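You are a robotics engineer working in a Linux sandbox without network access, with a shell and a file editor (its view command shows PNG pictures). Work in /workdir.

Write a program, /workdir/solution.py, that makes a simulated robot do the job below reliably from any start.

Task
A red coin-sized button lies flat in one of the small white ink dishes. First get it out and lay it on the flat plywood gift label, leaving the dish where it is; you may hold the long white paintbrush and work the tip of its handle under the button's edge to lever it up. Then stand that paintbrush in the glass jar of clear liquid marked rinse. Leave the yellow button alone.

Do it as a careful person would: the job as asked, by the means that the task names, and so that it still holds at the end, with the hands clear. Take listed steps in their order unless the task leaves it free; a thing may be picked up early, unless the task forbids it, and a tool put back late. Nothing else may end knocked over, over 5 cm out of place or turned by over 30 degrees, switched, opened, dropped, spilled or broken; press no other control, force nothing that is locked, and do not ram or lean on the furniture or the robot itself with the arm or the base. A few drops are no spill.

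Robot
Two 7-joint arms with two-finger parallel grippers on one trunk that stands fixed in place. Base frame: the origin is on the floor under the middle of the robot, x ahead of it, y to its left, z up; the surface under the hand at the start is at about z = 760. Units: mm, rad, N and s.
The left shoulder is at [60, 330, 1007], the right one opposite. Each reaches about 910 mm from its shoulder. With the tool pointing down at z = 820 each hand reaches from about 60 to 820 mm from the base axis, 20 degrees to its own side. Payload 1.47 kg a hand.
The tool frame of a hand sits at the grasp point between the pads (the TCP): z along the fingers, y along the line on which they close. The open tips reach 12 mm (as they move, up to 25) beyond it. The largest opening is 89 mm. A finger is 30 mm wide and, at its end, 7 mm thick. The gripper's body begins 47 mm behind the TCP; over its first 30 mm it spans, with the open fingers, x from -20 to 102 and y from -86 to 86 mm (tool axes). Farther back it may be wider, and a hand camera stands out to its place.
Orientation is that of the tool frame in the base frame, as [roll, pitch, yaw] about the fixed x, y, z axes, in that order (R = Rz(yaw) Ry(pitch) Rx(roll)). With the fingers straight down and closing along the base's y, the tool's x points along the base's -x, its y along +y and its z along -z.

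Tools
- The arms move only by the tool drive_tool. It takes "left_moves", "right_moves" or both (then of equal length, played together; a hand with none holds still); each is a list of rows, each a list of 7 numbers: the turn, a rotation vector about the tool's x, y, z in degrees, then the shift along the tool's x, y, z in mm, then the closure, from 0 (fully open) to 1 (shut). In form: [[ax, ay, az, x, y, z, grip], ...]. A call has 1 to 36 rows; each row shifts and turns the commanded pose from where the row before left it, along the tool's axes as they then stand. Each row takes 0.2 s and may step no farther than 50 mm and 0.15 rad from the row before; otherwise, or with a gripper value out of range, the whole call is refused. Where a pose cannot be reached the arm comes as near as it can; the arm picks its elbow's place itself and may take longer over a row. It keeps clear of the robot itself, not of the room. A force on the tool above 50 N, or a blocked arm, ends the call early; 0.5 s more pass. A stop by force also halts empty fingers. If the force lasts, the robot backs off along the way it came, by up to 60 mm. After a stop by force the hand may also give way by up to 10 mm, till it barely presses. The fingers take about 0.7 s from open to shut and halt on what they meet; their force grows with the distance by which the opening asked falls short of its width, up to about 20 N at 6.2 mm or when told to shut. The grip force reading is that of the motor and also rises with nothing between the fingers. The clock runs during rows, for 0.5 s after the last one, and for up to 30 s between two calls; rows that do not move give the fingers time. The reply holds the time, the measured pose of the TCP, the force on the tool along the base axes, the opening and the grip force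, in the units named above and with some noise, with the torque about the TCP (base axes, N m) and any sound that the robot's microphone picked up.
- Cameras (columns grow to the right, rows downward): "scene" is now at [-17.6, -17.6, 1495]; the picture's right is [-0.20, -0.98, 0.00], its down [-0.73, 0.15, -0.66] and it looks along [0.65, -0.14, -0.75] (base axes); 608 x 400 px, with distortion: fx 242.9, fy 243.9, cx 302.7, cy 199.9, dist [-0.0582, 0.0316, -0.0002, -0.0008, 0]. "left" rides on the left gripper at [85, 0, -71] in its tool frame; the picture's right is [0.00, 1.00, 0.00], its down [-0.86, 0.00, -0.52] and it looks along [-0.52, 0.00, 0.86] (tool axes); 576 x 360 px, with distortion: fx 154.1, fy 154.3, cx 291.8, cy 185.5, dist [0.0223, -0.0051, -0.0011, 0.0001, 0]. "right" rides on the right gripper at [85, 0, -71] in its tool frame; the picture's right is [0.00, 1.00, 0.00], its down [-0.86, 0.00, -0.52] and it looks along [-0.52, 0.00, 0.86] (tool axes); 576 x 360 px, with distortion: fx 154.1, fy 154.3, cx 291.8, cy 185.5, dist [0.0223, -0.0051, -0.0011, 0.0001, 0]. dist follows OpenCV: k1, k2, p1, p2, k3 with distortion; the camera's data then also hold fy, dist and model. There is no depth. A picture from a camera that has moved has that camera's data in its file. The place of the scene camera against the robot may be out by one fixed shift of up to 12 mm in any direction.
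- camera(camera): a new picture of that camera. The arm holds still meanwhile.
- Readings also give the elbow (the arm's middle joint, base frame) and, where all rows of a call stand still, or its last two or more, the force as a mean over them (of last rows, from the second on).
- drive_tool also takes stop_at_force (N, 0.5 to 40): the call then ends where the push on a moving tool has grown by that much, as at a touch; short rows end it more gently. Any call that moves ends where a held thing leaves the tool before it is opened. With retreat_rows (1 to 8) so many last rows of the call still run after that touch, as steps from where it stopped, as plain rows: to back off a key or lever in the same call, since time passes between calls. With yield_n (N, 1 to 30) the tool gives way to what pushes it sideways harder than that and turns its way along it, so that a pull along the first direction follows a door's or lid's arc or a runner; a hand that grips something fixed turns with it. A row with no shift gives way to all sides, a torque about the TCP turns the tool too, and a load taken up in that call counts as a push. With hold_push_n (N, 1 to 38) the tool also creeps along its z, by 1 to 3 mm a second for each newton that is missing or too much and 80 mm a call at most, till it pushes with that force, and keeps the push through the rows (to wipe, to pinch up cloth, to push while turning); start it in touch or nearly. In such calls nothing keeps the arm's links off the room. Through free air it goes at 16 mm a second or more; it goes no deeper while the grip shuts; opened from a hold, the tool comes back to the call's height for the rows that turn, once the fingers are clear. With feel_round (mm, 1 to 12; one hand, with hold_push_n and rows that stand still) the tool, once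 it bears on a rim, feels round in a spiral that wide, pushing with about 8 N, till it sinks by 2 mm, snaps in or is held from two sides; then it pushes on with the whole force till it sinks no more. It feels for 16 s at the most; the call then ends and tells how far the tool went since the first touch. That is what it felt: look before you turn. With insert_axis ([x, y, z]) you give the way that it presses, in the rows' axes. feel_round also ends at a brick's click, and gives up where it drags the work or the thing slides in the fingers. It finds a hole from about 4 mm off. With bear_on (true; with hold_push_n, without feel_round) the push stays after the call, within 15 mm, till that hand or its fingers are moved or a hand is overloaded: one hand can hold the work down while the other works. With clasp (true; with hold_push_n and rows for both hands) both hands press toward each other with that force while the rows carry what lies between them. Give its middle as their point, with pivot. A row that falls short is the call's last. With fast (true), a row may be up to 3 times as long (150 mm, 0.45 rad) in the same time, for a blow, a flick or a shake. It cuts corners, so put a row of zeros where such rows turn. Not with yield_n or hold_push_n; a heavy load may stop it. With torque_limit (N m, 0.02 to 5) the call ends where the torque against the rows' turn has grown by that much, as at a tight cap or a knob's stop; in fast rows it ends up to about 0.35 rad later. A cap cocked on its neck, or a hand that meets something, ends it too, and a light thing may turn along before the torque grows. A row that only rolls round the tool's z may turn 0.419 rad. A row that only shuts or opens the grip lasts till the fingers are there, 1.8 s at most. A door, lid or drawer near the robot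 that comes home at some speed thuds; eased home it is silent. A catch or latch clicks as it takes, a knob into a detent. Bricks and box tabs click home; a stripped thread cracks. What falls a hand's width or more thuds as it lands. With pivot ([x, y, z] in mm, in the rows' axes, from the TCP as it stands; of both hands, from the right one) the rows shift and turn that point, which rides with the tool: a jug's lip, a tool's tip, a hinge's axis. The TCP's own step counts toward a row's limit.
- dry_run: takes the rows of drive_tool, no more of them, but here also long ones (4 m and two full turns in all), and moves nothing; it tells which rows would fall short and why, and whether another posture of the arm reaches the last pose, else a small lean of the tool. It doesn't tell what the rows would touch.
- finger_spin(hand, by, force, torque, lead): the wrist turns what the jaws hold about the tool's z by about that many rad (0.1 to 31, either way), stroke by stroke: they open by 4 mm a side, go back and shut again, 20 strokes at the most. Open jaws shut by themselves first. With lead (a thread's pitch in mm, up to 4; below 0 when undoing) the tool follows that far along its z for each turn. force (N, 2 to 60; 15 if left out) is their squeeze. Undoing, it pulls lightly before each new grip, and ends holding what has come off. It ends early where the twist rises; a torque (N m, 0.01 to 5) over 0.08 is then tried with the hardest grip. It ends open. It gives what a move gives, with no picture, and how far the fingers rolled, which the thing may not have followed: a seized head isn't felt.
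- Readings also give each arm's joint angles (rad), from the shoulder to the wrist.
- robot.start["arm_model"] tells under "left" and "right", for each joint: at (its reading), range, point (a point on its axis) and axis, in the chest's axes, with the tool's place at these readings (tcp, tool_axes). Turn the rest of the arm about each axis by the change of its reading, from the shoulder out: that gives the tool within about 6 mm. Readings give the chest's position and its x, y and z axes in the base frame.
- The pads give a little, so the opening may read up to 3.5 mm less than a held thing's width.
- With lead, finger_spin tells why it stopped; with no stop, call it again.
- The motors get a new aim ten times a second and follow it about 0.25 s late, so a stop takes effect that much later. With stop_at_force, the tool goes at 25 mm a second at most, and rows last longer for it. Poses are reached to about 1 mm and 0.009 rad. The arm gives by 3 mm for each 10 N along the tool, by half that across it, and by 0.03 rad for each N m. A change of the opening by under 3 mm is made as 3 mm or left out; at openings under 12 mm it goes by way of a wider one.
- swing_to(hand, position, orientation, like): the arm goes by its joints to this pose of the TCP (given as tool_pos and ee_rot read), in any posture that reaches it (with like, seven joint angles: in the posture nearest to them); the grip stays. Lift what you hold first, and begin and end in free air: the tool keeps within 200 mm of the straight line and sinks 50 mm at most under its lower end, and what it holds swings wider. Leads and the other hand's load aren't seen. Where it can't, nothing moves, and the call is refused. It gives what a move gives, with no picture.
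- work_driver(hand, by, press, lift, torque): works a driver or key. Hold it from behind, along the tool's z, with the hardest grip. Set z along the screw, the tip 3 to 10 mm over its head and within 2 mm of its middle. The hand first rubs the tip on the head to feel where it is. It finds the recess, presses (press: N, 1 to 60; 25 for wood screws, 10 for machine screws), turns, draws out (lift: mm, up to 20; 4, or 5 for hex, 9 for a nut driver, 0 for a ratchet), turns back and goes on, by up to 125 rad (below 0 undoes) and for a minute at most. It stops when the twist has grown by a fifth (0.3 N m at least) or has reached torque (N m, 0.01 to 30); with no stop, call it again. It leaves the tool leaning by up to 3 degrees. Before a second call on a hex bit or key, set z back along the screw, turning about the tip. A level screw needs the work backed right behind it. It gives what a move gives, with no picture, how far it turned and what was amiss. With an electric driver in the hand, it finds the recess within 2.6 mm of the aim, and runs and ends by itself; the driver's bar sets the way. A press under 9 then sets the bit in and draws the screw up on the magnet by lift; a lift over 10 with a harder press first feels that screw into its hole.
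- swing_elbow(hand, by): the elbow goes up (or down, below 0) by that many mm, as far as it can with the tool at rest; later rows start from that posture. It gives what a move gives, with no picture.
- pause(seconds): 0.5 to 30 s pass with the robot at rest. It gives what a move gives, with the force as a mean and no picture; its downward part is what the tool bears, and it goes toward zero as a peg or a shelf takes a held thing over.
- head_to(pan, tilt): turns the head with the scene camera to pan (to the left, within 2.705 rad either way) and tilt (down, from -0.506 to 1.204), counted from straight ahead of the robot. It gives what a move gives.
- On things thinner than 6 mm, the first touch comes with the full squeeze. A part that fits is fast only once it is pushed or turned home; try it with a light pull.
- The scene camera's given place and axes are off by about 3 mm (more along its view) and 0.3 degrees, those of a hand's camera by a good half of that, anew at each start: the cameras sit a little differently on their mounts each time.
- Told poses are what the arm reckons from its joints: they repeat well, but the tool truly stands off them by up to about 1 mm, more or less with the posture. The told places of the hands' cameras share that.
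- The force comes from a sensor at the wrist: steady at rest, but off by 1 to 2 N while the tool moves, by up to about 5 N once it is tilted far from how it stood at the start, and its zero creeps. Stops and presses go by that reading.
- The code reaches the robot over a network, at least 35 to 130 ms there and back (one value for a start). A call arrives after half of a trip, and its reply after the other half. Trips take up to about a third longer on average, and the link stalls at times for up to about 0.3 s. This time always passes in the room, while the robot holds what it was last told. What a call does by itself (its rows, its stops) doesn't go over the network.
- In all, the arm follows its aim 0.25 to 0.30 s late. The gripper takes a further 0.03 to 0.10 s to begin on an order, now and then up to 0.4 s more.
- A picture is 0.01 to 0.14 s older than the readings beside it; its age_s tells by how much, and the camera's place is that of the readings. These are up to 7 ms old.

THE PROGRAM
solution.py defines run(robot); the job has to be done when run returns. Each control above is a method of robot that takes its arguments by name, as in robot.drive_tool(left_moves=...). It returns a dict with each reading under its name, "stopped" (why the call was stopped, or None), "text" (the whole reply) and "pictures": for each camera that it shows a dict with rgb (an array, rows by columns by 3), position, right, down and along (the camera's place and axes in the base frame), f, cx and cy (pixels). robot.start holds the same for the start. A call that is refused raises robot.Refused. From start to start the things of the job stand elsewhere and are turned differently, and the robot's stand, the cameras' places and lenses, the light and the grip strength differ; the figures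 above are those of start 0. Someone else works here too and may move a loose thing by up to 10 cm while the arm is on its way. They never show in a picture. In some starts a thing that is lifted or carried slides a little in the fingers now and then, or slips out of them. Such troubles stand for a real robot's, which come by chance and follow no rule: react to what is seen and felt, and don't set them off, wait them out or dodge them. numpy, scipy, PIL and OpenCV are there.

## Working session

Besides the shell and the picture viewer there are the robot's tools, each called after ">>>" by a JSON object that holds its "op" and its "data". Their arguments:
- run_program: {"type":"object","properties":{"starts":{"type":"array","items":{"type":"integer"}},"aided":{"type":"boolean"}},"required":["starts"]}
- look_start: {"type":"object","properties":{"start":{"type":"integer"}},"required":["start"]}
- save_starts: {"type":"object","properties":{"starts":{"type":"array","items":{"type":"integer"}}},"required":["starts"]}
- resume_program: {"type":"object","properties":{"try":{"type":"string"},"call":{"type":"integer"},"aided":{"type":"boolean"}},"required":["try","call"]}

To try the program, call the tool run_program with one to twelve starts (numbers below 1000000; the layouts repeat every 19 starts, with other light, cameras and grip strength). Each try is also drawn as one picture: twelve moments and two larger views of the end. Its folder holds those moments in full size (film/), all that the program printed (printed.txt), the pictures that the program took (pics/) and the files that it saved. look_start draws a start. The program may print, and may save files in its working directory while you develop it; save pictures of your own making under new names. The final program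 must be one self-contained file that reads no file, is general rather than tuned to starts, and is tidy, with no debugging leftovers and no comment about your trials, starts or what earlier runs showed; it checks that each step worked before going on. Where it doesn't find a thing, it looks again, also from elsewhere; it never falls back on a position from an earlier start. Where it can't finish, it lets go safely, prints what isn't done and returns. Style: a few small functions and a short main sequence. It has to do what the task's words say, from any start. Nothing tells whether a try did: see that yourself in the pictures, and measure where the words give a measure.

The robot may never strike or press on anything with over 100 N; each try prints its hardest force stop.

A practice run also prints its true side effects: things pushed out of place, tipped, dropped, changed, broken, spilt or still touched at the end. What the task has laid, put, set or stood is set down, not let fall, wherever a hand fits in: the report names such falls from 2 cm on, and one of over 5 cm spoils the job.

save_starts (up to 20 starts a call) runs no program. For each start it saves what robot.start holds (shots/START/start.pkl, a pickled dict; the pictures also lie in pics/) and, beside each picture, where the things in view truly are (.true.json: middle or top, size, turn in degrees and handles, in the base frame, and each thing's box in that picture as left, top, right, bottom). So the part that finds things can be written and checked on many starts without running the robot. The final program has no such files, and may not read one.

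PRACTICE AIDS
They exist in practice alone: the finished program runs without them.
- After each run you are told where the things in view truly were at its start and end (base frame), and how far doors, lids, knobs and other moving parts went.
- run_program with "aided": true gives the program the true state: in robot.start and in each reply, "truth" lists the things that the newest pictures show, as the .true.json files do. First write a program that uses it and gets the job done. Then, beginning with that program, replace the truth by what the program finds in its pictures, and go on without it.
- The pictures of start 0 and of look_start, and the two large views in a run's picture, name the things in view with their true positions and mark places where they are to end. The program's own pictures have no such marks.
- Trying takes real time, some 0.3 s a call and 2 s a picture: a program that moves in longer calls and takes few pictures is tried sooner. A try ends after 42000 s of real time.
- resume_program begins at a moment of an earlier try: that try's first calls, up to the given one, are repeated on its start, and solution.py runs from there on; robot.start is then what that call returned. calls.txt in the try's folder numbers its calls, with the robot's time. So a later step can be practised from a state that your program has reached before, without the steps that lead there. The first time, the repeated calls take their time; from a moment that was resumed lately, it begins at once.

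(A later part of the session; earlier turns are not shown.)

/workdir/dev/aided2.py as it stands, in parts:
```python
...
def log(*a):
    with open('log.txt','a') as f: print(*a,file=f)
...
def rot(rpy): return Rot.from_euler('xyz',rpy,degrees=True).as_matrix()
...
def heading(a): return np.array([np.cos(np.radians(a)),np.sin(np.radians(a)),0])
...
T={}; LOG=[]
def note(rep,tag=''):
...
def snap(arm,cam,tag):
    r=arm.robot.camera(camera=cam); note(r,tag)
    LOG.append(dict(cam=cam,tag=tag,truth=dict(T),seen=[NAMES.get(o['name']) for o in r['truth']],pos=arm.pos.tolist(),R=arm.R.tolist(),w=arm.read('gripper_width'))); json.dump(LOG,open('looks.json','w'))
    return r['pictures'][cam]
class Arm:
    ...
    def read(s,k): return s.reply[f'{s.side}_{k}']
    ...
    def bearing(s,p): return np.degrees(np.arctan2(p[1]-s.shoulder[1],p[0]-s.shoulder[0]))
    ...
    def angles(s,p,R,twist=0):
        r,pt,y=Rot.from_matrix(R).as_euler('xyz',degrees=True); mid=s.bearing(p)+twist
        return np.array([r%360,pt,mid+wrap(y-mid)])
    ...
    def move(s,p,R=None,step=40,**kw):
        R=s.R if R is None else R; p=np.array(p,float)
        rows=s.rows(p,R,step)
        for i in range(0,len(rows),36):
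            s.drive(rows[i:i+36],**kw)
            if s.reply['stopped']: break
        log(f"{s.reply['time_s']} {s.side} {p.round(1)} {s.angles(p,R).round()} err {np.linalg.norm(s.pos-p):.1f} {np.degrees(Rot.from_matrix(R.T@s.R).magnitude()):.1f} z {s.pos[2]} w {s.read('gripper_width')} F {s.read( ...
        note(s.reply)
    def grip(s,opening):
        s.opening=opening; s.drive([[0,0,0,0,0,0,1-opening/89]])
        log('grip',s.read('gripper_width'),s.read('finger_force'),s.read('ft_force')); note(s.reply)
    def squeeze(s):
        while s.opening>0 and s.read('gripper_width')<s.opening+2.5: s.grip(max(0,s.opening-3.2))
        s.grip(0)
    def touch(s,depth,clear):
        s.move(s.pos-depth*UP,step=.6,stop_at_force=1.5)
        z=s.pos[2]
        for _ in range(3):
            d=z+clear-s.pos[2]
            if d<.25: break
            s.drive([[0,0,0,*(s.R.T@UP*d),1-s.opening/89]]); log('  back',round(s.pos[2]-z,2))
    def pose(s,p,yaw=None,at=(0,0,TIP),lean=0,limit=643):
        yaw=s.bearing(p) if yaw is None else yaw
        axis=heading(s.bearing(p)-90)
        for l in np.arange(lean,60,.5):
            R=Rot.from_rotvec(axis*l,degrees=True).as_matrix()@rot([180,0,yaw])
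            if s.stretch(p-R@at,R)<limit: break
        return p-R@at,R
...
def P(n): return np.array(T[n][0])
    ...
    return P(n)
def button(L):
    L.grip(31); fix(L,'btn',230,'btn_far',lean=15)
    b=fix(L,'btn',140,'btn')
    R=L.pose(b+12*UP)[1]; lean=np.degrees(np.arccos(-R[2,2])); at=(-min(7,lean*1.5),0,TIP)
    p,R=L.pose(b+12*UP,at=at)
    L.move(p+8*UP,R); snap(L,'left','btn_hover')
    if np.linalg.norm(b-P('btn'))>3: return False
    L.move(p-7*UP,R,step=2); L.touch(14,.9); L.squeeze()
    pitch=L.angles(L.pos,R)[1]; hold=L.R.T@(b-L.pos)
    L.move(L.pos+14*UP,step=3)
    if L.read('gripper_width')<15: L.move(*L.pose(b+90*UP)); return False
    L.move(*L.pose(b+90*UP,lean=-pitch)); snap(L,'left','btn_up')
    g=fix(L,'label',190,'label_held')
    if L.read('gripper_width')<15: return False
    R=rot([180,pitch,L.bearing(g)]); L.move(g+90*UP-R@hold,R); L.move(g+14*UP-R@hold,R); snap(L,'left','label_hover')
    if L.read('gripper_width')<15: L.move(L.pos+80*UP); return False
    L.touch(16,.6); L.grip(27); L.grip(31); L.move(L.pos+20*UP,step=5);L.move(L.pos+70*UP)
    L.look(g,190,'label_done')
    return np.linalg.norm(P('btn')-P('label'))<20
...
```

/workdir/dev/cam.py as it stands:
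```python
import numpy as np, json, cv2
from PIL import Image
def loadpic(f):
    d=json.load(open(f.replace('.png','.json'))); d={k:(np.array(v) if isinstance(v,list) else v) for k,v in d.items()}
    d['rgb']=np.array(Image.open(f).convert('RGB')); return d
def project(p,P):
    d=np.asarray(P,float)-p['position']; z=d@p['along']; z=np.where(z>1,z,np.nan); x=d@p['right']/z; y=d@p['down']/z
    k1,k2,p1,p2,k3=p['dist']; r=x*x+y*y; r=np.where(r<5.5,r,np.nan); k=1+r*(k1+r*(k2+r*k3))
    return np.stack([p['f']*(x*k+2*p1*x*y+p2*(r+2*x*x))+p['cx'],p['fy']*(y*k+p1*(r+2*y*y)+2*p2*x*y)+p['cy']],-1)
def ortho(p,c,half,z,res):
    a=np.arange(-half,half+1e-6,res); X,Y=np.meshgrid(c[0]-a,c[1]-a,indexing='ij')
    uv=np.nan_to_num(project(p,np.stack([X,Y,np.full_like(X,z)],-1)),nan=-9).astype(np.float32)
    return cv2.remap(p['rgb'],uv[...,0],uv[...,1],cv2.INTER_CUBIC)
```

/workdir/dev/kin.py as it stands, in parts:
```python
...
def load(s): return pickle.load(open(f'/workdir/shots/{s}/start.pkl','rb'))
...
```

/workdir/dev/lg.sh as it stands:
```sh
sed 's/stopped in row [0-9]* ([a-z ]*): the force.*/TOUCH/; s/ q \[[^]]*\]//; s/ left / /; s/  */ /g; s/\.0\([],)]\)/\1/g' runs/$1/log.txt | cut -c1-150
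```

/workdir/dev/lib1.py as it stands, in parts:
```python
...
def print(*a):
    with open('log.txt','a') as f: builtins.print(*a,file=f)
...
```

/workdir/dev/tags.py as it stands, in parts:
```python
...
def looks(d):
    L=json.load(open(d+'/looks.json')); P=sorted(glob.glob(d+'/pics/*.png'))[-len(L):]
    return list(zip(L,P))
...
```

```bash
cd /workdir; sh dev/lg.sh 005_start15 | sed -n 46,200p | grep -v "^grip [12][0-9].[0-9] 0"; grep -h "^[-0-9]* [-0-9]* [0-9]* [0-9]* " runs/005*/log.txt | cut -c1-100; grep -n "camera" runs/005_start16/calls.txt | head -8;  grep -n "4[0-7].[0-9] s" runs/005_start4/calls.txt
```

```text
58.9 [662.1 3.5 894.2] [180. -20. -28.] err 1.1 0.4 z 894.3 w 26.7 F [0.1, -0.2, -0.1] 
60.5 [713.6 -26.7 886.7] [182. -8. -43.] err 0.6 0.4 z 886.9 w 26.7 F [0.2, -0.4, 0.3] 
61.9 [714.2 -27. 816.8] [182. -7. -43.] err 1.2 0.3 z 815.7 w 26.7 F [-0.2, -0.2, -0.8] 
63.5 [714.2 -27. 796.8] [182. -7. -43.] err 0.6 0.4 z 797.1 w 26.7 F [-0.1, 0.1, -0.3] 
67.5 [713.6 -27. 781.1] [182. -7. -43.] err 8.8 0.0 z 789.9 w 26.7 F [-0.1, -0.3, 0.3] TOUCH
 T brush([710, -23, 767], 47, 89)
 back 1.0
grip 9.9 18.9 [0.2, -0.5, -0.4]
 T brush([710, -22, 767], 47, 89)
grip 9.9 18.7 [0.2, -0.6, -0.5]
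grip 9.9 28.0 [0, -0.5, -0.4]
79.4 [714.1 -26.3 805. ] [182. -7. -43.] err 0.4 0.0 z 805.3 w 9.9 F [0, -0.6, -0.2] 
 T brush([710, -22, 782], 47, 89)
81.4 [713.2 -26.5 911.7] [182. -9. -43.] err 1.3 0.3 z 910.5 w 9.9 F [0.4, -0.3, 0] 
 T brush([711, -22, 886], 47, 86)
 T brush_up brush([711, -22, 887], 47, 86)
84.3 [ 422.5 -214.1 909. ] [180. 0. -56.] err 1.9 0.4 z 910.7 w 9.9 F [0.2, 0.1, -0.4] 
 T brush([417, -208, 888], 34, 96)
 T jar_held brush([417, -208, 887], 34, 96)
0 -120 602 22 every row is in reach
89.8 [ 447.9 -318.9 952.7] [ 182. 47. -182.] err 1.2 0.1 z 953.2 w 9.9 F [0.2, 0.5, 0] 
 T brush([471, -320, 943], -93, 143)
 T jar_above brush([471, -320, 942], -93, 143)
94.8 [ 430.9 -318.4 871.7] [ 182. 47. -182.] err 1.3 0.2 z 872.9 w 9.9 F [-0.2, 0.4, -0.1] 
 T brush([453, -320, 861], -93, 143)
97.9 [ 430.4 -318.6 864.9] [ 182. 47. -181.] err 2.8 0.1 z 867.6 w 0.0 F [-0.1, 0.1, 0] TOUCH
 T brush([457, -322, 852], -99, 139) jar([409, -319, 792], 179, 0)
 T jar_in brush([457, -322, 852], -99, 138) jar([409, -319, 793], 179, 0)
 T brush([457, -325, 853], -84, 139) jar([410, -319, 793], 179, 0)
grip 30.0 0.0 [0.3, -0.1, -0.1]
 T brush([456, -326, 853], -78, 139) jar([410, -319, 792], 179, 0)
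101.5 [ 379.9 -314.6 915.3] [ 182. 47. -181.] err 0.9 0.1 z 915.6 w 30.0 F [0.2, 0.2, 0.1] 
103.1 [ 379.8 -313.7 995.6] [ 182. 48. -181.] err 1.0 0.2 z 995.4 w 30.0 F [0.1, 0.1, -0.3] 
108.1 [ 368.1 -243.7 1018.3] [180. -0. -62.] err 0.5 0.3 z 1018.0 w 30.0 F [0.3, -0.1, -0.1] 
      T start btn([749.0, 134.0, 768.0], -90.0, 0) label([498.0, 74.0, 761.0], 158.0, 0) brush([711.
      T  dish([749.0, 134.0, 769.0], -90.0, 0)
      T  btn([749.0, 134.0, 767.0], -90.0, 0)
      T  btn([749.0, 134.0, 768.0], -90.0, 0)
      T  btn([749.0, 134.0, 782.0], -90.0, 0)
      T  btn([748.0, 134.0, 858.0], -91.0, 2)
      T  btn([424.0, 118.0, 855.0], -105.0, 0)
      T  btn([499.0, 75.0, 850.0], -105.0, 0)
      T  btn([498.0, 74.0, 776.0], -105.0, 0)
      T  btn([498.0, 74.0, 765.0], -105.0, 0)
      T  btn([498.0, 74.0, 765.0], -106.0, 0)
      T  brush([711.0, 78.0, 767.0], 47.0, 89)
      T  brush([711.0, 78.0, 781.0], 47.0, 89)
      T  brush([710.0, 78.0, 889.0], 47.0, 87)
      T  brush([294.0, 159.0, 887.0], 54.0, 89)
      T jar_held brush([294.0, 159.0, 888.0], 54.0, 89)
0 -100 321 21 every row is in reach
      T  brush([371.0, 91.0, 942.0], -56.0, 143)
      T  brush([358.0, 83.0, 862.0], -55.0, 143)
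      T  brush([358.0, 83.0, 857.0], -56.0, 143)
      T  brush([359.0, 83.0, 853.0], -55.0, 139)
      T start btn([699.0, 84.0, 768.0], -90.0, 0) label([449.0, -19.0, 761.0], 32.0, 0) brush([661.0
      T  dish([699.0, 84.0, 769.0], -90.0, 0)
      T  btn([699.0, 84.0, 767.0], -90.0, 0)
      T  btn([699.0, 84.0, 768.0], -90.0, 0)
      T  btn([698.0, 84.0, 782.0], -90.0, 0)
      T  btn([699.0, 84.0, 858.0], -90.0, 1)
      T  btn([385.0, 37.0, 855.0], -111.0, 1)
      T label_held btn([385.0, 36.0, 855.0], -111.0, 0)
      T  btn([450.0, -20.0, 851.0], -111.0, 0)
      T  btn([449.0, -20.0, 775.0], -111.0, 0)
      T label_hover btn([448.0, -19.0, 775.0], -111.0, 0)
      T  btn([448.0, -19.0, 765.0], -111.0, 0)
      T  btn([448.0, -19.0, 765.0], -112.0, 0)
      T  brush([660.0, 27.0, 767.0], 47.0, 89)
      T  brush([661.0, 28.0, 767.0], 47.0, 89)
      T  brush([660.0, 28.0, 782.0], 47.0, 89)
      T  brush([660.0, 27.0, 888.0], 47.0, 89)
      T brush_up brush([660.0, 27.0, 890.0], 47.0, 89)
      T  brush([346.0, 206.0, 888.0], 67.0, 89)
0 -100 342 21 every row is in reach
      T  brush([435.0, 156.0, 944.0], -42.0, 143)
      T  brush([423.0, 144.0, 862.0], -42.0, 143)
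      T  brush([423.0, 143.0, 857.0], -42.0, 143)
      T  brush([425.0, 144.0, 852.0], -36.0, 139)
      T start btn([749.0, 34.0, 768.0], -90.0, 0) label([416.0, -188.0, 761.0], -55.0, 0) brush([711
      T  dish([749.0, 34.0, 769.0], -90.0, 0)
      T  btn([749.0, 34.0, 767.0], -90.0, 0)
      T  btn([749.0, 34.0, 768.0], -90.0, 0)
      T  btn([749.0, 34.0, 768.0], -90.0, 1)
      T  btn([749.0, 34.0, 781.0], -90.0, 1)
      T  btn([743.0, 36.0, 858.0], -90.0, 2)
      T btn_up btn([743.0, 37.0, 857.0], -90.0, 2)
      T  btn([363.0, -111.0, 853.0], -122.0, 7)
      T  btn([416.0, -189.0, 850.0], -123.0, 2)
      T  btn([417.0, -187.0, 775.0], -122.0, 2)
      T label_hover btn([416.0, -187.0, 775.0], -122.0, 2)
      T  btn([416.0, -187.0, 765.0], -122.0, 2)
      T  btn([412.0, -197.0, 765.0], -118.0, 1)
      T  btn([410.0, -198.0, 765.0], -118.0, 0)
      T  brush([710.0, -23.0, 767.0], 47.0, 89)
      T  brush([710.0, -22.0, 767.0], 47.0, 89)
      T  brush([710.0, -22.0, 782.0], 47.0, 89)
      T  brush([711.0, -22.0, 886.0], 47.0, 86)
      T brush_up brush([711.0, -22.0, 887.0], 47.0, 86)
      T  brush([417.0, -208.0, 888.0], 34.0, 96)
      T jar_held brush([417.0, -208.0, 887.0], 34.0, 96)
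0 -120 602 22 every row is in reach
      T  brush([471.0, -320.0, 943.0], -93.0, 143)
      T jar_above brush([471.0, -320.0, 942.0], -93.0, 143)
      T  brush([453.0, -320.0, 861.0], -93.0, 143)
      T  brush([457.0, -322.0, 852.0], -99.0, 139) jar([409.0, -319.0, 792.0], 179.0, 0)
      T jar_in brush([457.0, -322.0, 852.0], -99.0, 138) jar([409.0, -319.0, 793.0], 179.0, 0)
      T  brush([457.0, -325.0, 853.0], -84.0, 139) jar([410.0, -319.0, 793.0], 179.0, 0)
      T  brush([456.0, -326.0, 853.0], -78.0, 139) jar([410.0, -319.0, 792.0], 179.0, 0)
      T start btn([749.0, 34.0, 768.0], -90.0, 0) label([515.0, 79.0, 761.0], 8.0, 0) brush([711.0, 
      T  dish([749.0, 34.0, 769.0], -90.0, 0)
      T  btn([749.0, 34.0, 767.0], -90.0, 0)
      T  btn([749.0, 34.0, 768.0], -90.0, 0)
      T  btn([749.0, 34.0, 768.0], -90.0, 1)
      T  btn([752.0, 37.0, 768.0], -88.0, 0) brush([711.0, -23.0, 767.0], 47.0, 89) dish([750.0, 34.
      T  btn([752.0, 37.0, 768.0], -88.0, 1)
      T  btn([754.0, 36.0, 768.0], -87.0, 0) dish([750.0, 33.0, 769.0], -90.0, 0)
      T  dish([751.0, 33.0, 769.0], -90.0, 0)
      T  brush([711.0, -23.0, 782.0], 47.0, 89)
      T  brush([711.0, -24.0, 888.0], 47.0, 86)
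      T  brush([497.0, -236.0, 877.0], 37.0, 89)
      T jar_held brush([496.0, -237.0, 878.0], 37.0, 89)
20 -100 617 23 every row is in reach
      T  brush([542.0, -316.0, 945.0], -83.0, 143)
      T  brush([528.0, -321.0, 862.0], -83.0, 143)
      T  brush([529.0, -321.0, 857.0], -83.0, 143)
      T  brush([530.0, -324.0, 853.0], -69.0, 139) jar([486.0, -339.0, 792.0], -146.0, 0)
      T start btn([699.0, 34.0, 768.0], -90.0, 0) label([311.0, 58.0, 761.0], -14.0, 0) brush([661.0
      T  btn([699.0, 34.0, 767.0], -90.0, 0)
      T  btn([699.0, 34.0, 768.0], -90.0, 0)
      T  btn([698.0, 33.0, 768.0], -90.0, 0)
      T  btn([698.0, 33.0, 781.0], -90.0, 0)
      T  btn([698.0, 33.0, 860.0], -90.0, 1)
      T  btn([252.0, 118.0, 855.0], -112.0, 0)
      T label_held btn([252.0, 119.0, 855.0], -112.0, 0)
      T  btn([310.0, 57.0, 850.0], -112.0, 0)
      T  btn([312.0, 58.0, 774.0], -113.0, 0)
      T  btn([311.0, 58.0, 765.0], -113.0, 0)
      T  brush([661.0, -22.0, 767.0], 47.0, 89)
      T  brush([660.0, -23.0, 767.0], 47.0, 89)
      T  brush([660.0, -23.0, 781.0], 47.0, 89)
      T  brush([659.0, -24.0, 890.0], 47.0, 89)
      T brush_up brush([660.0, -23.0, 891.0], 47.0, 88)
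      T  brush([468.0, 67.0, 887.0], 57.0, 89)
0 -100 503 21 every row is in reach
      T  brush([549.0, 1.0, 943.0], -50.0, 143)
      T  brush([536.0, -10.0, 863.0], -50.0, 143)
      T  brush([535.0, -9.0, 857.0], -50.0, 143)
      T  brush([536.0, -7.0, 852.0], -57.0, 139)
      T start btn([699.0, 84.0, 768.0], -90.0, 0) label([297.0, 102.0, 761.0], 107.0, 0) brush([661.
      T  btn([699.0, 84.0, 767.0], -90.0, 0)
      T  btn([699.0, 84.0, 768.0], -90.0, 0)
      T  btn([699.0, 85.0, 768.0], -90.0, 0)
      T  btn([699.0, 85.0, 781.0], -90.0, 0)
      T  btn([699.0, 84.0, 859.0], -102.0, 0)
      T  btn([625.0, 86.0, 764.0], -108.0, 0)
      T  brush([660.0, 27.0, 767.0], 46.0, 89)
      T  brush([659.0, 27.0, 767.0], 46.0, 89)
      T  brush([659.0, 26.0, 767.0], 46.0, 89)
      T  brush([658.0, 26.0, 768.0], 46.0, 88)
      T  brush([658.0, 26.0, 767.0], 45.0, 89)
      T  brush([658.0, 25.0, 767.0], 45.0, 89)
      T  brush([658.0, 25.0, 767.0], 46.0, 89)
      T  brush([659.0, 26.0, 767.0], 45.0, 89)
      T  brush([659.0, 26.0, 782.0], 45.0, 89)
      T  brush([659.0, 26.0, 890.0], 45.0, 89)
      T  brush([284.0, 26.0, 889.0], 37.0, 89)
      T jar_held brush([284.0, 25.0, 890.0], 37.0, 89)
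0 -100 399 21 every row is in reach
      T  brush([335.0, -63.0, 943.0], -71.0, 143)
      T  brush([320.0, -67.0, 860.0], -71.0, 143)
      T  brush([320.0, -67.0, 857.0], -71.0, 143)
      T  brush([321.0, -65.0, 852.0], -78.0, 139)
      T start btn([699.0, 134.0, 768.0], -90.0, 0) label([360.0, 258.0, 761.0], -134.0, 0) brush([66
      T  dish([699.0, 134.0, 769.0], -90.0, 0)
      T  btn([699.0, 134.0, 767.0], -90.0, 0)
      T  btn([699.0, 134.0, 768.0], -90.0, 0)
      T  btn([699.0, 134.0, 781.0], -90.0, 0)
      T  btn([698.0, 134.0, 860.0], -90.0, 0)
      T  btn([276.0, 276.0, 856.0], -86.0, 1)
      T  btn([360.0, 258.0, 850.0], -86.0, 0)
      T  btn([360.0, 259.0, 775.0], -86.0, 0)
      T  btn([360.0, 259.0, 765.0], -86.0, 0)
      T  btn([360.0, 259.0, 765.0], -88.0, 0)
      T  brush([661.0, 78.0, 767.0], 47.0, 89)
      T  brush([660.0, 78.0, 782.0], 47.0, 89)
      T  brush([660.0, 77.0, 887.0], 47.0, 89)
      T  brush([427.0, 155.0, 888.0], 64.0, 89)
      T jar_held brush([427.0, 155.0, 889.0], 64.0, 89)
0 -100 428 21 every row is in reach
      T  brush([517.0, 99.0, 943.0], -44.0, 143)
      T jar_above brush([518.0, 99.0, 943.0], -44.0, 143)
      T  brush([505.0, 88.0, 862.0], -44.0, 143)
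      T  brush([506.0, 88.0, 857.0], -44.0, 143)
      T  brush([505.0, 89.0, 852.0], -50.0, 139)
      T start btn([749.0, 84.0, 768.0], -90.0, 0) label([557.0, -5.0, 761.0], 99.0, 0) brush([711.0,
      T  dish([749.0, 84.0, 769.0], -90.0, 0)
      T  btn([749.0, 84.0, 767.0], -90.0, 0)
      T  btn([749.0, 84.0, 768.0], -90.0, 0)
      T  btn([749.0, 84.0, 781.0], -90.0, 0)
      T  btn([743.0, 86.0, 858.0], -90.0, 1)
      T btn_up btn([744.0, 86.0, 859.0], -90.0, 1)
      T  btn([482.0, 47.0, 854.0], -105.0, 4)
      T  btn([558.0, -5.0, 851.0], -104.0, 0)
      T  btn([557.0, -5.0, 775.0], -104.0, 0)
      T label_hover btn([557.0, -5.0, 774.0], -104.0, 0)
      T  btn([558.0, -5.0, 765.0], -104.0, 0)
      T  btn([558.0, -5.0, 765.0], -105.0, 0)
      T  brush([711.0, 28.0, 781.0], 47.0, 89)
      T  brush([710.0, 29.0, 889.0], 47.0, 86)
      T  brush([488.0, -243.0, 878.0], 37.0, 85)
0 -140 618 26 every row is in reach
      T  brush([536.0, -363.0, 943.0], -107.0, 143)
      T jar_above brush([536.0, -362.0, 942.0], -107.0, 143)
      T  brush([519.0, -358.0, 861.0], -107.0, 143)
      T  brush([519.0, -358.0, 857.0], -107.0, 143)
      T  brush([522.0, -357.0, 852.0], -118.0, 139)
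3:3 10.3 s camera
5:5 12.3 s camera
7:7 15.1 s camera
10:10 19.1 s camera
12:12 20.4 s camera
14:14 22.0 s camera
26:26 40.0 s camera
29:29 43.8 s camera
27:27 40.0 s camera
28:28 41.0 s drive_tool
29:29 42.7 s drive_tool
30:30 42.7 s camera
31:31 44.0 s drive_tool
32:32 45.6 s drive_tool
33:33 45.6 s camera
34:34 46.7 s drive_tool
35:35 46.7 s camera
112:112 141.9 s drive_tool
113:113 141.9 s camera
114:114 143.3 s drive_tool
115:115 144.3 s drive_tool
116:116 145.3 s drive_tool
117:117 145.4 s camera
118:118 147.2 s drive_tool
```

```bash
cd /workdir; python3 - <<'E'
s=open('dev/aided2.py').read()
open('dev/lib2.py','w').write(s[:s.index('def button(L)')]+'''
def pinch(L,width,depth=14):
    L.touch(depth,.9)
    while L.opening-3.1>width+.3: L.grip(L.opening-3.1)
    L.touch(3,0)
    L.grip(L.opening-3.1)
    if L.read('finger_force')<12: L.grip(L.opening-3.1)
''')
E
cat dev/lib2.py - > solution.py <<'E'
def run(robot):
    note(robot.start,'start')
    L=Arm(robot,'left'); L.opening=31; b=P('btn'); log(b)
    far=b[0]>700
    if far:
        p,R=L.pose(b+8*UP,at=(-8,0,TIP),limit=645)
    else:
        p,R=L.pose(b+8*UP,yaw=47)
    L.move(p+6*UP,R); L.move(p-2*UP,R,step=2); pinch(L,24); snap(L,'left','grip')
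    pitch=L.angles(L.pos,R)[1]; hold=L.R.T@(b-L.pos)
    if far: L.grip(0)
    L.move(L.pos+14*UP-3*heading(L.bearing(b)),step=3)
    g=np.array([515,79,761.] if far else [297,102,761.])
    L.move(*L.pose(b+40*UP,lean=-pitch,yaw=None if far else 47))
    R=rot([180,pitch,L.bearing(g)]); L.move(g+40*UP-R@hold,R,step=20); L.move(g+10*UP-R@hold,R,step=10); snap(L,'left','label_hover')
    L.touch(12,0); L.grip(26.5); L.move(L.pos+1*UP); L.grip(30); L.move(L.pos+20*UP,step=5);L.move(L.pos+70*UP); snap(L,'left','done')
E
```

```text
(no output)
```

>>> {"op": "resume_program", "data": {"try": "005_start16", "call": 12, "aided": true}}

```text
start 16: the program ran to its end; ended at 52 s after 22 calls; force stops 0; side effects: none; picture: runs/006_start16/film.png
truly, at the start (base frame, mm): red two-hole button middle [749.0, 34.0, 768.0], turned -90.0 degrees; plywood gift label middle [515.0, 79.0, 761.0], turned 8.0 degrees; white filbert brush middle [711.0, -22.0, 767.0], turned 47.0 degrees; rinse jar middle [486.0, -339.0, 792.0], turned -145.0 degrees; yellow two-hole button middle [400.0, -100.0, 762.0], turned -90.0 degrees; sponge middle [620.0, 530.0, 776.0]
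truly, at the end (base frame, mm): red two-hole button middle [516.0, 80.0, 765.0], turned -96.0 degrees; plywood gift label middle [515.0, 79.0, 761.0], turned 8.0 degrees; white filbert brush middle [711.0, -22.0, 767.0], turned 47.0 degrees; rinse jar middle [486.0, -339.0, 792.0], turned -145.0 degrees; platform lid middle [611.0, 229.0, 774.0], turned to -0.2 degrees (shut 0.0, open 172.0); stamping platform middle [612.0, 231.0, 769.0], turned -90.0 degrees; yellow two-hole button middle [400.0, -100.0, 762.0], turned -90.0 degrees; dish of thinned peach ink middle [749.0, 34.0, 769.0], turned -90.0 degrees; black ink cube lid middle [750.0, 210.0, 776.0], turned -90.0 degrees; black ink cube middle [750.0, 210.0, 768.0], turned -90.0 degrees; three-colour ink swatch middle [782.0, 115.0, 761.0], its own corners [[750.0, 146.0, 760.0], [750.0, 84.0, 762.0], [813.0, 84.0, 762.0], [813.0, 146.0, 760.0]], 100% lying open; stained paper towel middle [758.0, -102.0, 762.0], its own corners [[612.0, -14.0, 762.0], [620.0, -202.0, 762.0], [905.0, -191.0, 762.0], [897.0, -2.0, 762.0]], 100% lying open; white card middle [762.0, -99.0, 763.0], its own corners [[709.0, -29.0, 762.0], [708.0, -168.0, 763.0], [816.0, -169.0, 763.0], [817.0, -30.0, 763.0]], 100% lying open; craft mat middle [761.0, -105.0, 761.0], turned -90.0 degrees; dish of thinned rose ink middle [843.0, 31.0, 769.0], turned -90.0 degrees; ink pad middle [774.0, 330.0, 767.0], turned -90.0 degrees
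truly, parts that move: platform lid turns from 0 (shut) to 172 (open) degrees: -0.2 at the start, -0.2 to -0.2 on the way, -0.2 at the end; spray pump slides from 0 (shut) to 6 (open) mm: -0 at the start, -0 to -0 on the way, -0 at the end
```

>>> {"op": "resume_program", "data": {"try": "005_start4", "call": 35, "aided": true}}

```text
start 4: the program ran to its end; ended at 77 s after 21 calls; force stops 0; side effects: none; picture: runs/007_start4/film.png
truly, at the start (base frame, mm): red two-hole button middle [699.0, 84.0, 768.0], turned -90.0 degrees; plywood gift label middle [297.0, 102.0, 761.0], turned 107.0 degrees; white filbert brush middle [661.0, 27.0, 767.0], turned 47.0 degrees; rinse jar middle [277.0, -80.0, 792.0], turned -55.0 degrees; platform lid middle [561.0, 279.0, 774.0], turned to -0.2 degrees (shut 0.0, open 172.0); stamping platform middle [562.0, 281.0, 769.0], turned -90.0 degrees; yellow two-hole button middle [350.0, -50.0, 762.0], turned -90.0 degrees; black ink cube lid middle [700.0, 260.0, 776.0], turned -90.0 degrees; dish of thinned peach ink middle [699.0, 84.0, 769.0], turned -90.0 degrees; black ink cube middle [700.0, 260.0, 768.0], turned -90.0 degrees; three-colour ink swatch middle [732.0, 165.0, 761.0], its own corners [[700.0, 196.0, 760.0], [700.0, 133.0, 762.0], [763.0, 133.0, 762.0], [763.0, 196.0, 760.0]], 100% lying open; unglazed tile coaster middle [540.0, -385.0, 764.0], turned -90.0 degrees
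truly, at the end (base frame, mm): red two-hole button middle [297.0, 103.0, 765.0], turned 162.0 degrees; plywood gift label middle [297.0, 102.0, 761.0], turned 107.0 degrees; white filbert brush middle [660.0, 27.0, 767.0], turned 48.0 degrees; rinse jar middle [277.0, -80.0, 792.0], turned -55.0 degrees; yellow two-hole button middle [350.0, -50.0, 762.0], turned -90.0 degrees; platform lid middle [561.0, 279.0, 774.0], turned to -0.2 degrees (shut 0.0, open 172.0); stamping platform middle [562.0, 281.0, 769.0], turned -90.0 degrees; dish of thinned peach ink middle [699.0, 84.0, 769.0], turned -90.0 degrees
truly, parts that move: platform lid turns from 0 (shut) to 172 (open) degrees: -0.2 at the start, -0.2 to -0.2 on the way, -0.2 at the end
```

```bash
cd /workdir; sh dev/lg.sh 006_start16 | sed -n 3,30p | cut -c1-110; echo; sh dev/lg.sh 007_start4 | sed -n 3,18p| cut -c1-110
```

```text
21.9 [752.9 32.3 807.9] [180. -8. -23.] err 0.9 0.1 z 807.3 w 30.3 F [-0.3, -0.1, -0.4] 
23.3 [752.9 32.3 799.9] [180. -8. -23.] err 2.0 0.2 z 801.0 w 30.3 F [0, -0.1, 0.1] 
27.4 [753.9 33.6 787. ] [180. -9. -23.] err 5.1 0.0 z 792.1 w 30.3 F [-0.2, 0, 0.6] TOUCH
 T btn([749, 34, 767], -90, 0)
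 back 1.1
grip 27.6 0.2 [0.1, -0.4, 0.1]
 T btn([749, 34, 768], -90, 0)
grip 24.3 0.1 [0, -0.2, -0.1]
 T btn([749, 35, 768], -90, 0)
32.1 [754.1 33.1 790.2] [180. -9. -23.] err 2.2 0.1 z 792.4 w 24.3 F [-0.4, -0.1, 0.5] TOUCH
 T btn([749, 35, 767], -90, 0)
grip 24.0 16.8 [-0.3, -0.3, 0.2]
 T btn([749, 35, 768], -90, 0)
grip 24.0 27.2 [-0.3, -0.3, 0.2]
36.8 [751.5 34.5 806.6] [180. -9. -23.] err 1.0 0.0 z 806.5 w 24.0 F [0, 0, 0.1] 
 T btn([746, 37, 781], -90, 0)
37.6 [745.6 35.5 832.7] [180. -8. -23.] err 2.4 0.4 z 830.4 w 24.0 F [-0.1, -0.1, -0.5] 
 T btn([741, 38, 806], -91, 0)
40.8 [520.2 77.8 825.6] [180. -8. -29.] err 1.9 0.5 z 827.3 w 24.0 F [0.1, -0.1, 0.2] 
 T btn([515, 79, 802], -96, 0) yel([400, -100, 762], -90, 0)
42.5 [520.2 77.8 795.6] [180. -8. -29.] err 1.0 0.1 z 795.1 w 24.0 F [-0.1, -0.3, -0.1] 
 T btn([516, 80, 770], -96, 0)
 T label_hover btn([516, 80, 771], -96, 0)
45.7 [520.5 76.9 783.1] [180. -8. -29.] err 6.9 0.0 z 790.0 w 24.0 F [-0.1, -0.1, 0.5] TOUCH
 T btn([516, 80, 765], -96, 0)
grip 26.4 0.0 [-0.3, -0.1, 0.1]
47.9 [520.7 77. 790.9] [180. -8. -29.] err 0.2 0.0 z 790.9 w 26.4 F [0, -0.2, 0] 
grip 29.7 0.0 [0, -0.2, -0.1]

49.2 [625. 86. 803.] [180. 0. 47.] err 1.2 0.2 z 803.6 w 30.8 F [0.3, 0.5, -0.4] 
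50.8 [625. 86. 795.] [180. 0. 47.] err 1.0 0.1 z 794.6 w 30.8 F [0, -0.1, -0.5] 
54.6 [624.3 86.6 780.6] [180. -0. 47.] err 5.7 0.1 z 786.3 w 30.8 F [0.5, 0.1, 0] TOUCH
 T brush([660, 27, 767], 48, 89)
 back 0.8
grip 27.9 0.2 [0.2, 0.1, -0.5]
grip 24.8 0.0 [0, 0.2, -0.5]
59.1 [624.5 86.6 784.1] [180. 0. 47.] err 2.6 0.0 z 786.7 w 24.8 F [-0.1, 0.4, -0.1] TOUCH
grip 23.1 17.9 [-0.3, 0.3, -0.2]
 T btn([624, 85, 764], -107, 0)
62.1 [621.7 87.1 800.7] [180. -0. 47.] err 0.9 0.0 z 801.3 w 23.1 F [0.4, 0.7, -0.5] 
 T btn([622, 87, 778], -107, 0)
63.1 [625. 86. 829.] [180. 0. 47.] err 0.6 0.2 z 828.6 w 23.1 F [0, -0.2, -0.8] 
 T btn([625, 86, 805], -107, 0)
67.1 [296.9 102.5 823.7] [180. -0. -44.] err 1.9 0.5 z 822.4 w 23.1 F [0.3, 0.2, 0.1] 
 T btn([296, 102, 799], 162, 0)
```

```bash
cd /workdir/dev; cat > data.py <<'E'
import glob,json,os,numpy as np
from cam import loadpic
def dataset(pat='*',tags=None):
    for d in sorted(glob.glob('/workdir/runs/'+pat)):
        if not os.path.exists(d+'/looks.json'): continue
        L=json.load(open(d+'/looks.json')); P=sorted(glob.glob(d+'/pics/*.png'))[-len(L):]
        for l,p in zip(L,P):
            if tags is None or l['tag'] in tags:
                l['file']=p; l['name']=os.path.basename(d)+'/'+os.path.basename(p)[:3]; yield l,loadpic(p)
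E
python3 - <<'E'
from data import *; from cam import *
rows=[[],[],[],[]]
for l,p in dataset('005*',['jar','jar_held']):
    j=l['truth']['jar'][0]
    o=ortho(p,j,55,825,.5).astype(np.float32)
    w=np.median(p['rgb'][:180].reshape(-1,3)[p['rgb'][:180].mean(2).ravel()>150],0)
    n=o/w; t=(n[...,1]-n[...,0])/n[...,1]
    k=0 if l['tag']=='jar' else 2
    rows[k].append(o.astype(np.uint8)); rows[k+1].append(np.dstack([np.clip(t*1500+60,0,255).astype(np.uint8)]*3))
Image.fromarray(np.vstack([np.hstack(r) for r in rows])).save('../v.png')
E
```

```text
<stdin>:7: RuntimeWarning: invalid value encountered in divide
<stdin>:9: RuntimeWarning: invalid value encountered in cast
<stdin>:7: RuntimeWarning: divide by zero encountered in divide
```

View /workdir/v.png

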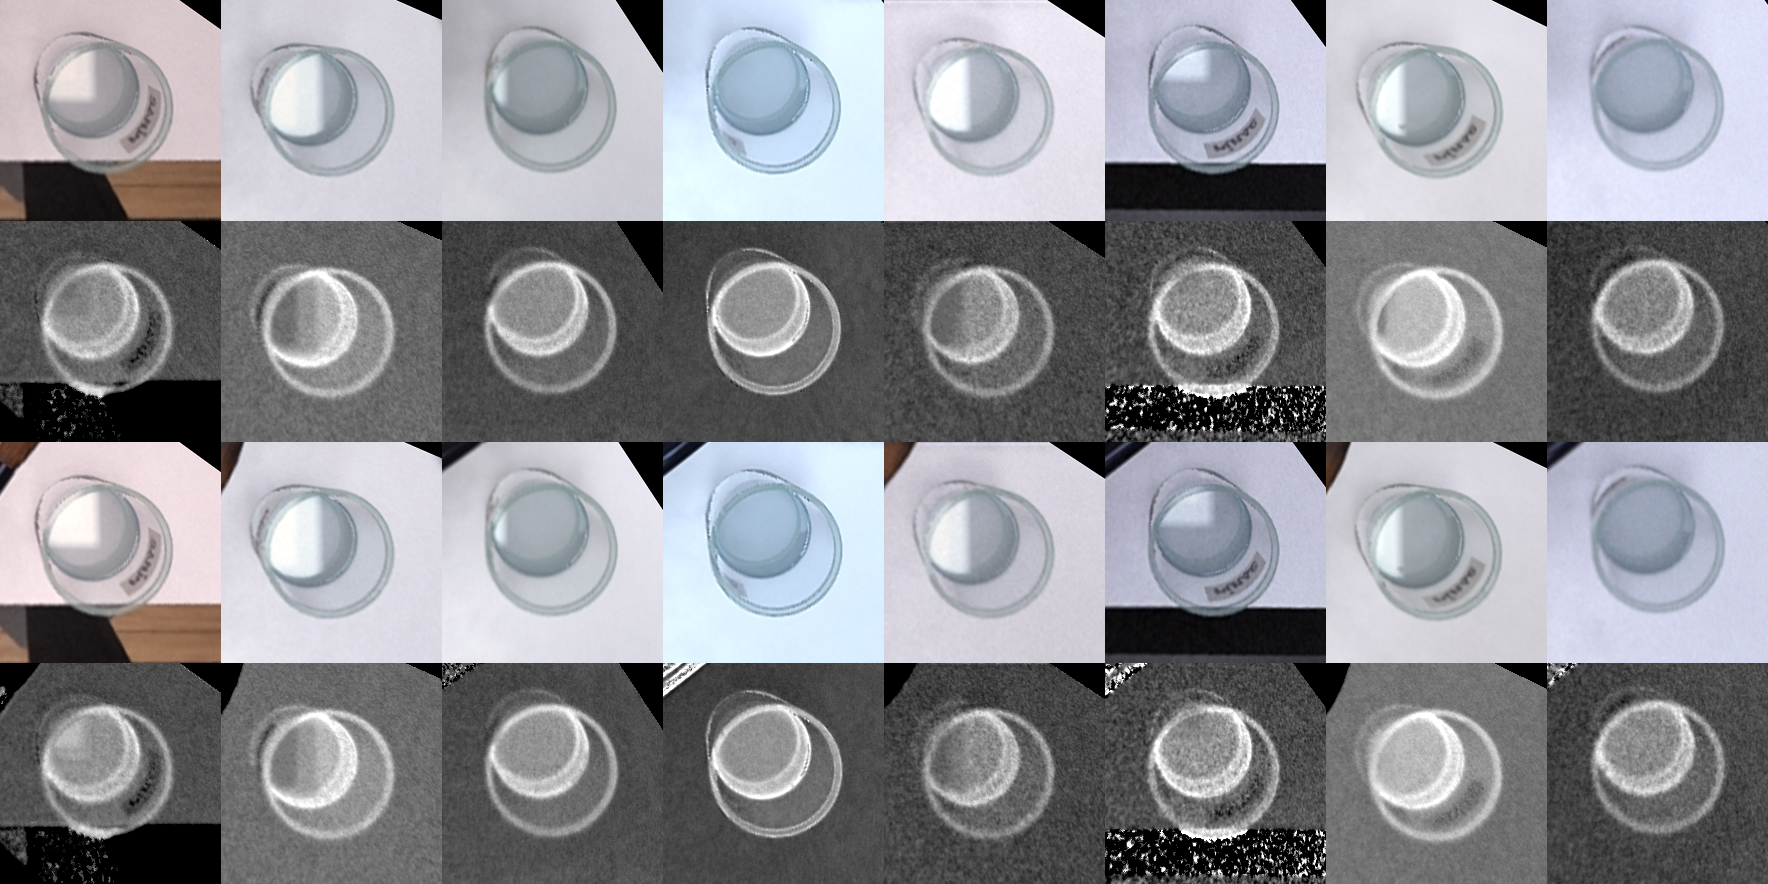

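```bash
cd /workdir/dev; python3 - <<'E' 2>&1 | grep -v Warn
from data import *; from cam import *
np.set_printoptions(precision=2,suppress=True,linewidth=200)
def norm(p):
    im=p['rgb'].astype(np.float32); px=im[:190].reshape(-1,3); g=px.sum(1)
    return im/np.median(px[g>=np.percentile(g,60)],0)
def samp(p,P):
    uv=project(p,P).astype(np.float32); return cv2.remap(norm(p),uv[None,:,0],uv[None,:,1],cv2.INTER_LINEAR)[0]
for l,p in dataset('005*',['label']):
    g=np.array(l['truth']['label'][0]); a=np.radians(l['truth']['label'][1]); d=np.array([np.cos(a),np.sin(a),0]); e=np.array([-d[1],d[0],0])
    print('label',l['name'],np.median(samp(p,[g+d*t+e*s for t in(-30,0,30) for s in(-15,15)]),0),'floor',norm(p)[150,470])
for l,p in dataset('005*',['btn','label_done']):
    g=np.array(l['truth']['btn'][0])+[0,0,2]
    if l['name'][4:10] in('start2','start8','start5'): print(l['tag'],l['name'],np.median(samp(p,[g+[7*np.cos(a),7*np.sin(a),0] for a in range(7)]),0))
T=np.arange(40,122,2.); acc=[]
for l,p in dataset('005*',['brush_hover']):
    c=np.array(l['truth']['brush'][0]); a=np.radians(l['truth']['brush'][1]-90); d=np.array([np.cos(a),np.sin(a),0])
    acc.append(samp(p,c+T[:,None]*d+[0,0,2]))
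print(np.c_[T,np.median(acc,0),np.std(acc,0)[:,2]][::1].T)
ims=[]
for l,p in dataset('005*',['wide']):
    if l['name'] in [ '005_start2/'+l['name'][-3:],'005_start8/'+l['name'][-3:]] and len(ims)<2: ims.append(ortho(p,(560,0),440,768,1))
Image.fromarray(np.hstack(ims)).save('../v.png')
E
```

```text
label 005_start11/006 [0.96 0.83 0.65] floor [1.   0.99 1.  ]
label 005_start13/006 [0.95 0.84 0.66] floor [1.03 1.03 1.03]
label 005_start15/006 [0.94 0.84 0.64] floor [0.09 0.08 0.09]
label 005_start16/006 [0.94 0.83 0.65] floor [0.99 0.99 1.  ]
label 005_start2/006 [0.98 0.87 0.68] floor [0.32 0.32 0.32]
label 005_start4/006 [1.01 0.9  0.69] floor [0.26 0.26 0.27]
label 005_start5/006 [0.93 0.82 0.64] floor [0.99 1.   1.  ]
label 005_start8/006 [0.94 0.83 0.65] floor [0.99 0.99 0.98]
btn 005_start2/014 [0.84 0.35 0.35]
label_done 005_start2/047 [0.94 0.52 0.52]
btn 005_start5/014 [0.78 0.33 0.33]
label_done 005_start5/047 [0.84 0.43 0.41]
btn 005_start8/014 [0.81 0.35 0.34]
label_done 005_start8/046 [0.86 0.42 0.41]
[[ 40.    42.    44.    46.    48.    50.    52.    54.    56.    58.    60.    62.    64.    66.    68.    70.    72.    74.    76.    78.    80.    82.    84.    86.    88.    90.    92.    94.
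   96.    98.   100.   102.   104.   106.   108.   110.   112.   114.   116.   118.   120.  ]
 [  0.77   0.79   0.81   0.82   0.44   0.13   0.13   0.15   0.13   0.15   0.2    0.19   0.18   0.18   0.19   0.2    0.18   0.17   0.16   0.16   0.15   0.15   0.15   0.13   0.18   0.32   0.4    0.43
    0.44   0.42   0.39   0.34   0.28   0.26   0.25   0.25   0.28   0.79   0.98   1.02   1.04]
 [  0.75   0.77   0.79   0.81   0.43   0.13   0.13   0.15   0.13   0.16   0.21   0.2    0.18   0.19   0.2    0.2    0.19   0.17   0.16   0.16   0.15   0.15   0.14   0.14   0.18   0.23   0.26   0.28
    0.29   0.28   0.26   0.24   0.21   0.19   0.19   0.19   0.23   0.78   0.97   1.02   1.04]
 [  0.74   0.76   0.78   0.8    0.44   0.16   0.16   0.18   0.16   0.2    0.24   0.24   0.23   0.23   0.24   0.25   0.24   0.22   0.21   0.21   0.19   0.19   0.19   0.17   0.2    0.2    0.21   0.21
    0.21   0.21   0.2    0.2    0.18   0.17   0.18   0.18   0.22   0.77   0.96   1.     1.01]
 [  0.02   0.02   0.02   0.11   0.3    0.1    0.03   0.07   0.05   0.06   0.07   0.06   0.04   0.05   0.06   0.06   0.05   0.05   0.05   0.04   0.04   0.04   0.04   0.04   0.04   0.03   0.02   0.02
    0.02   0.02   0.03   0.02   0.03   0.03   0.03   0.08   0.28   0.29   0.13   0.02   0.01]]
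```

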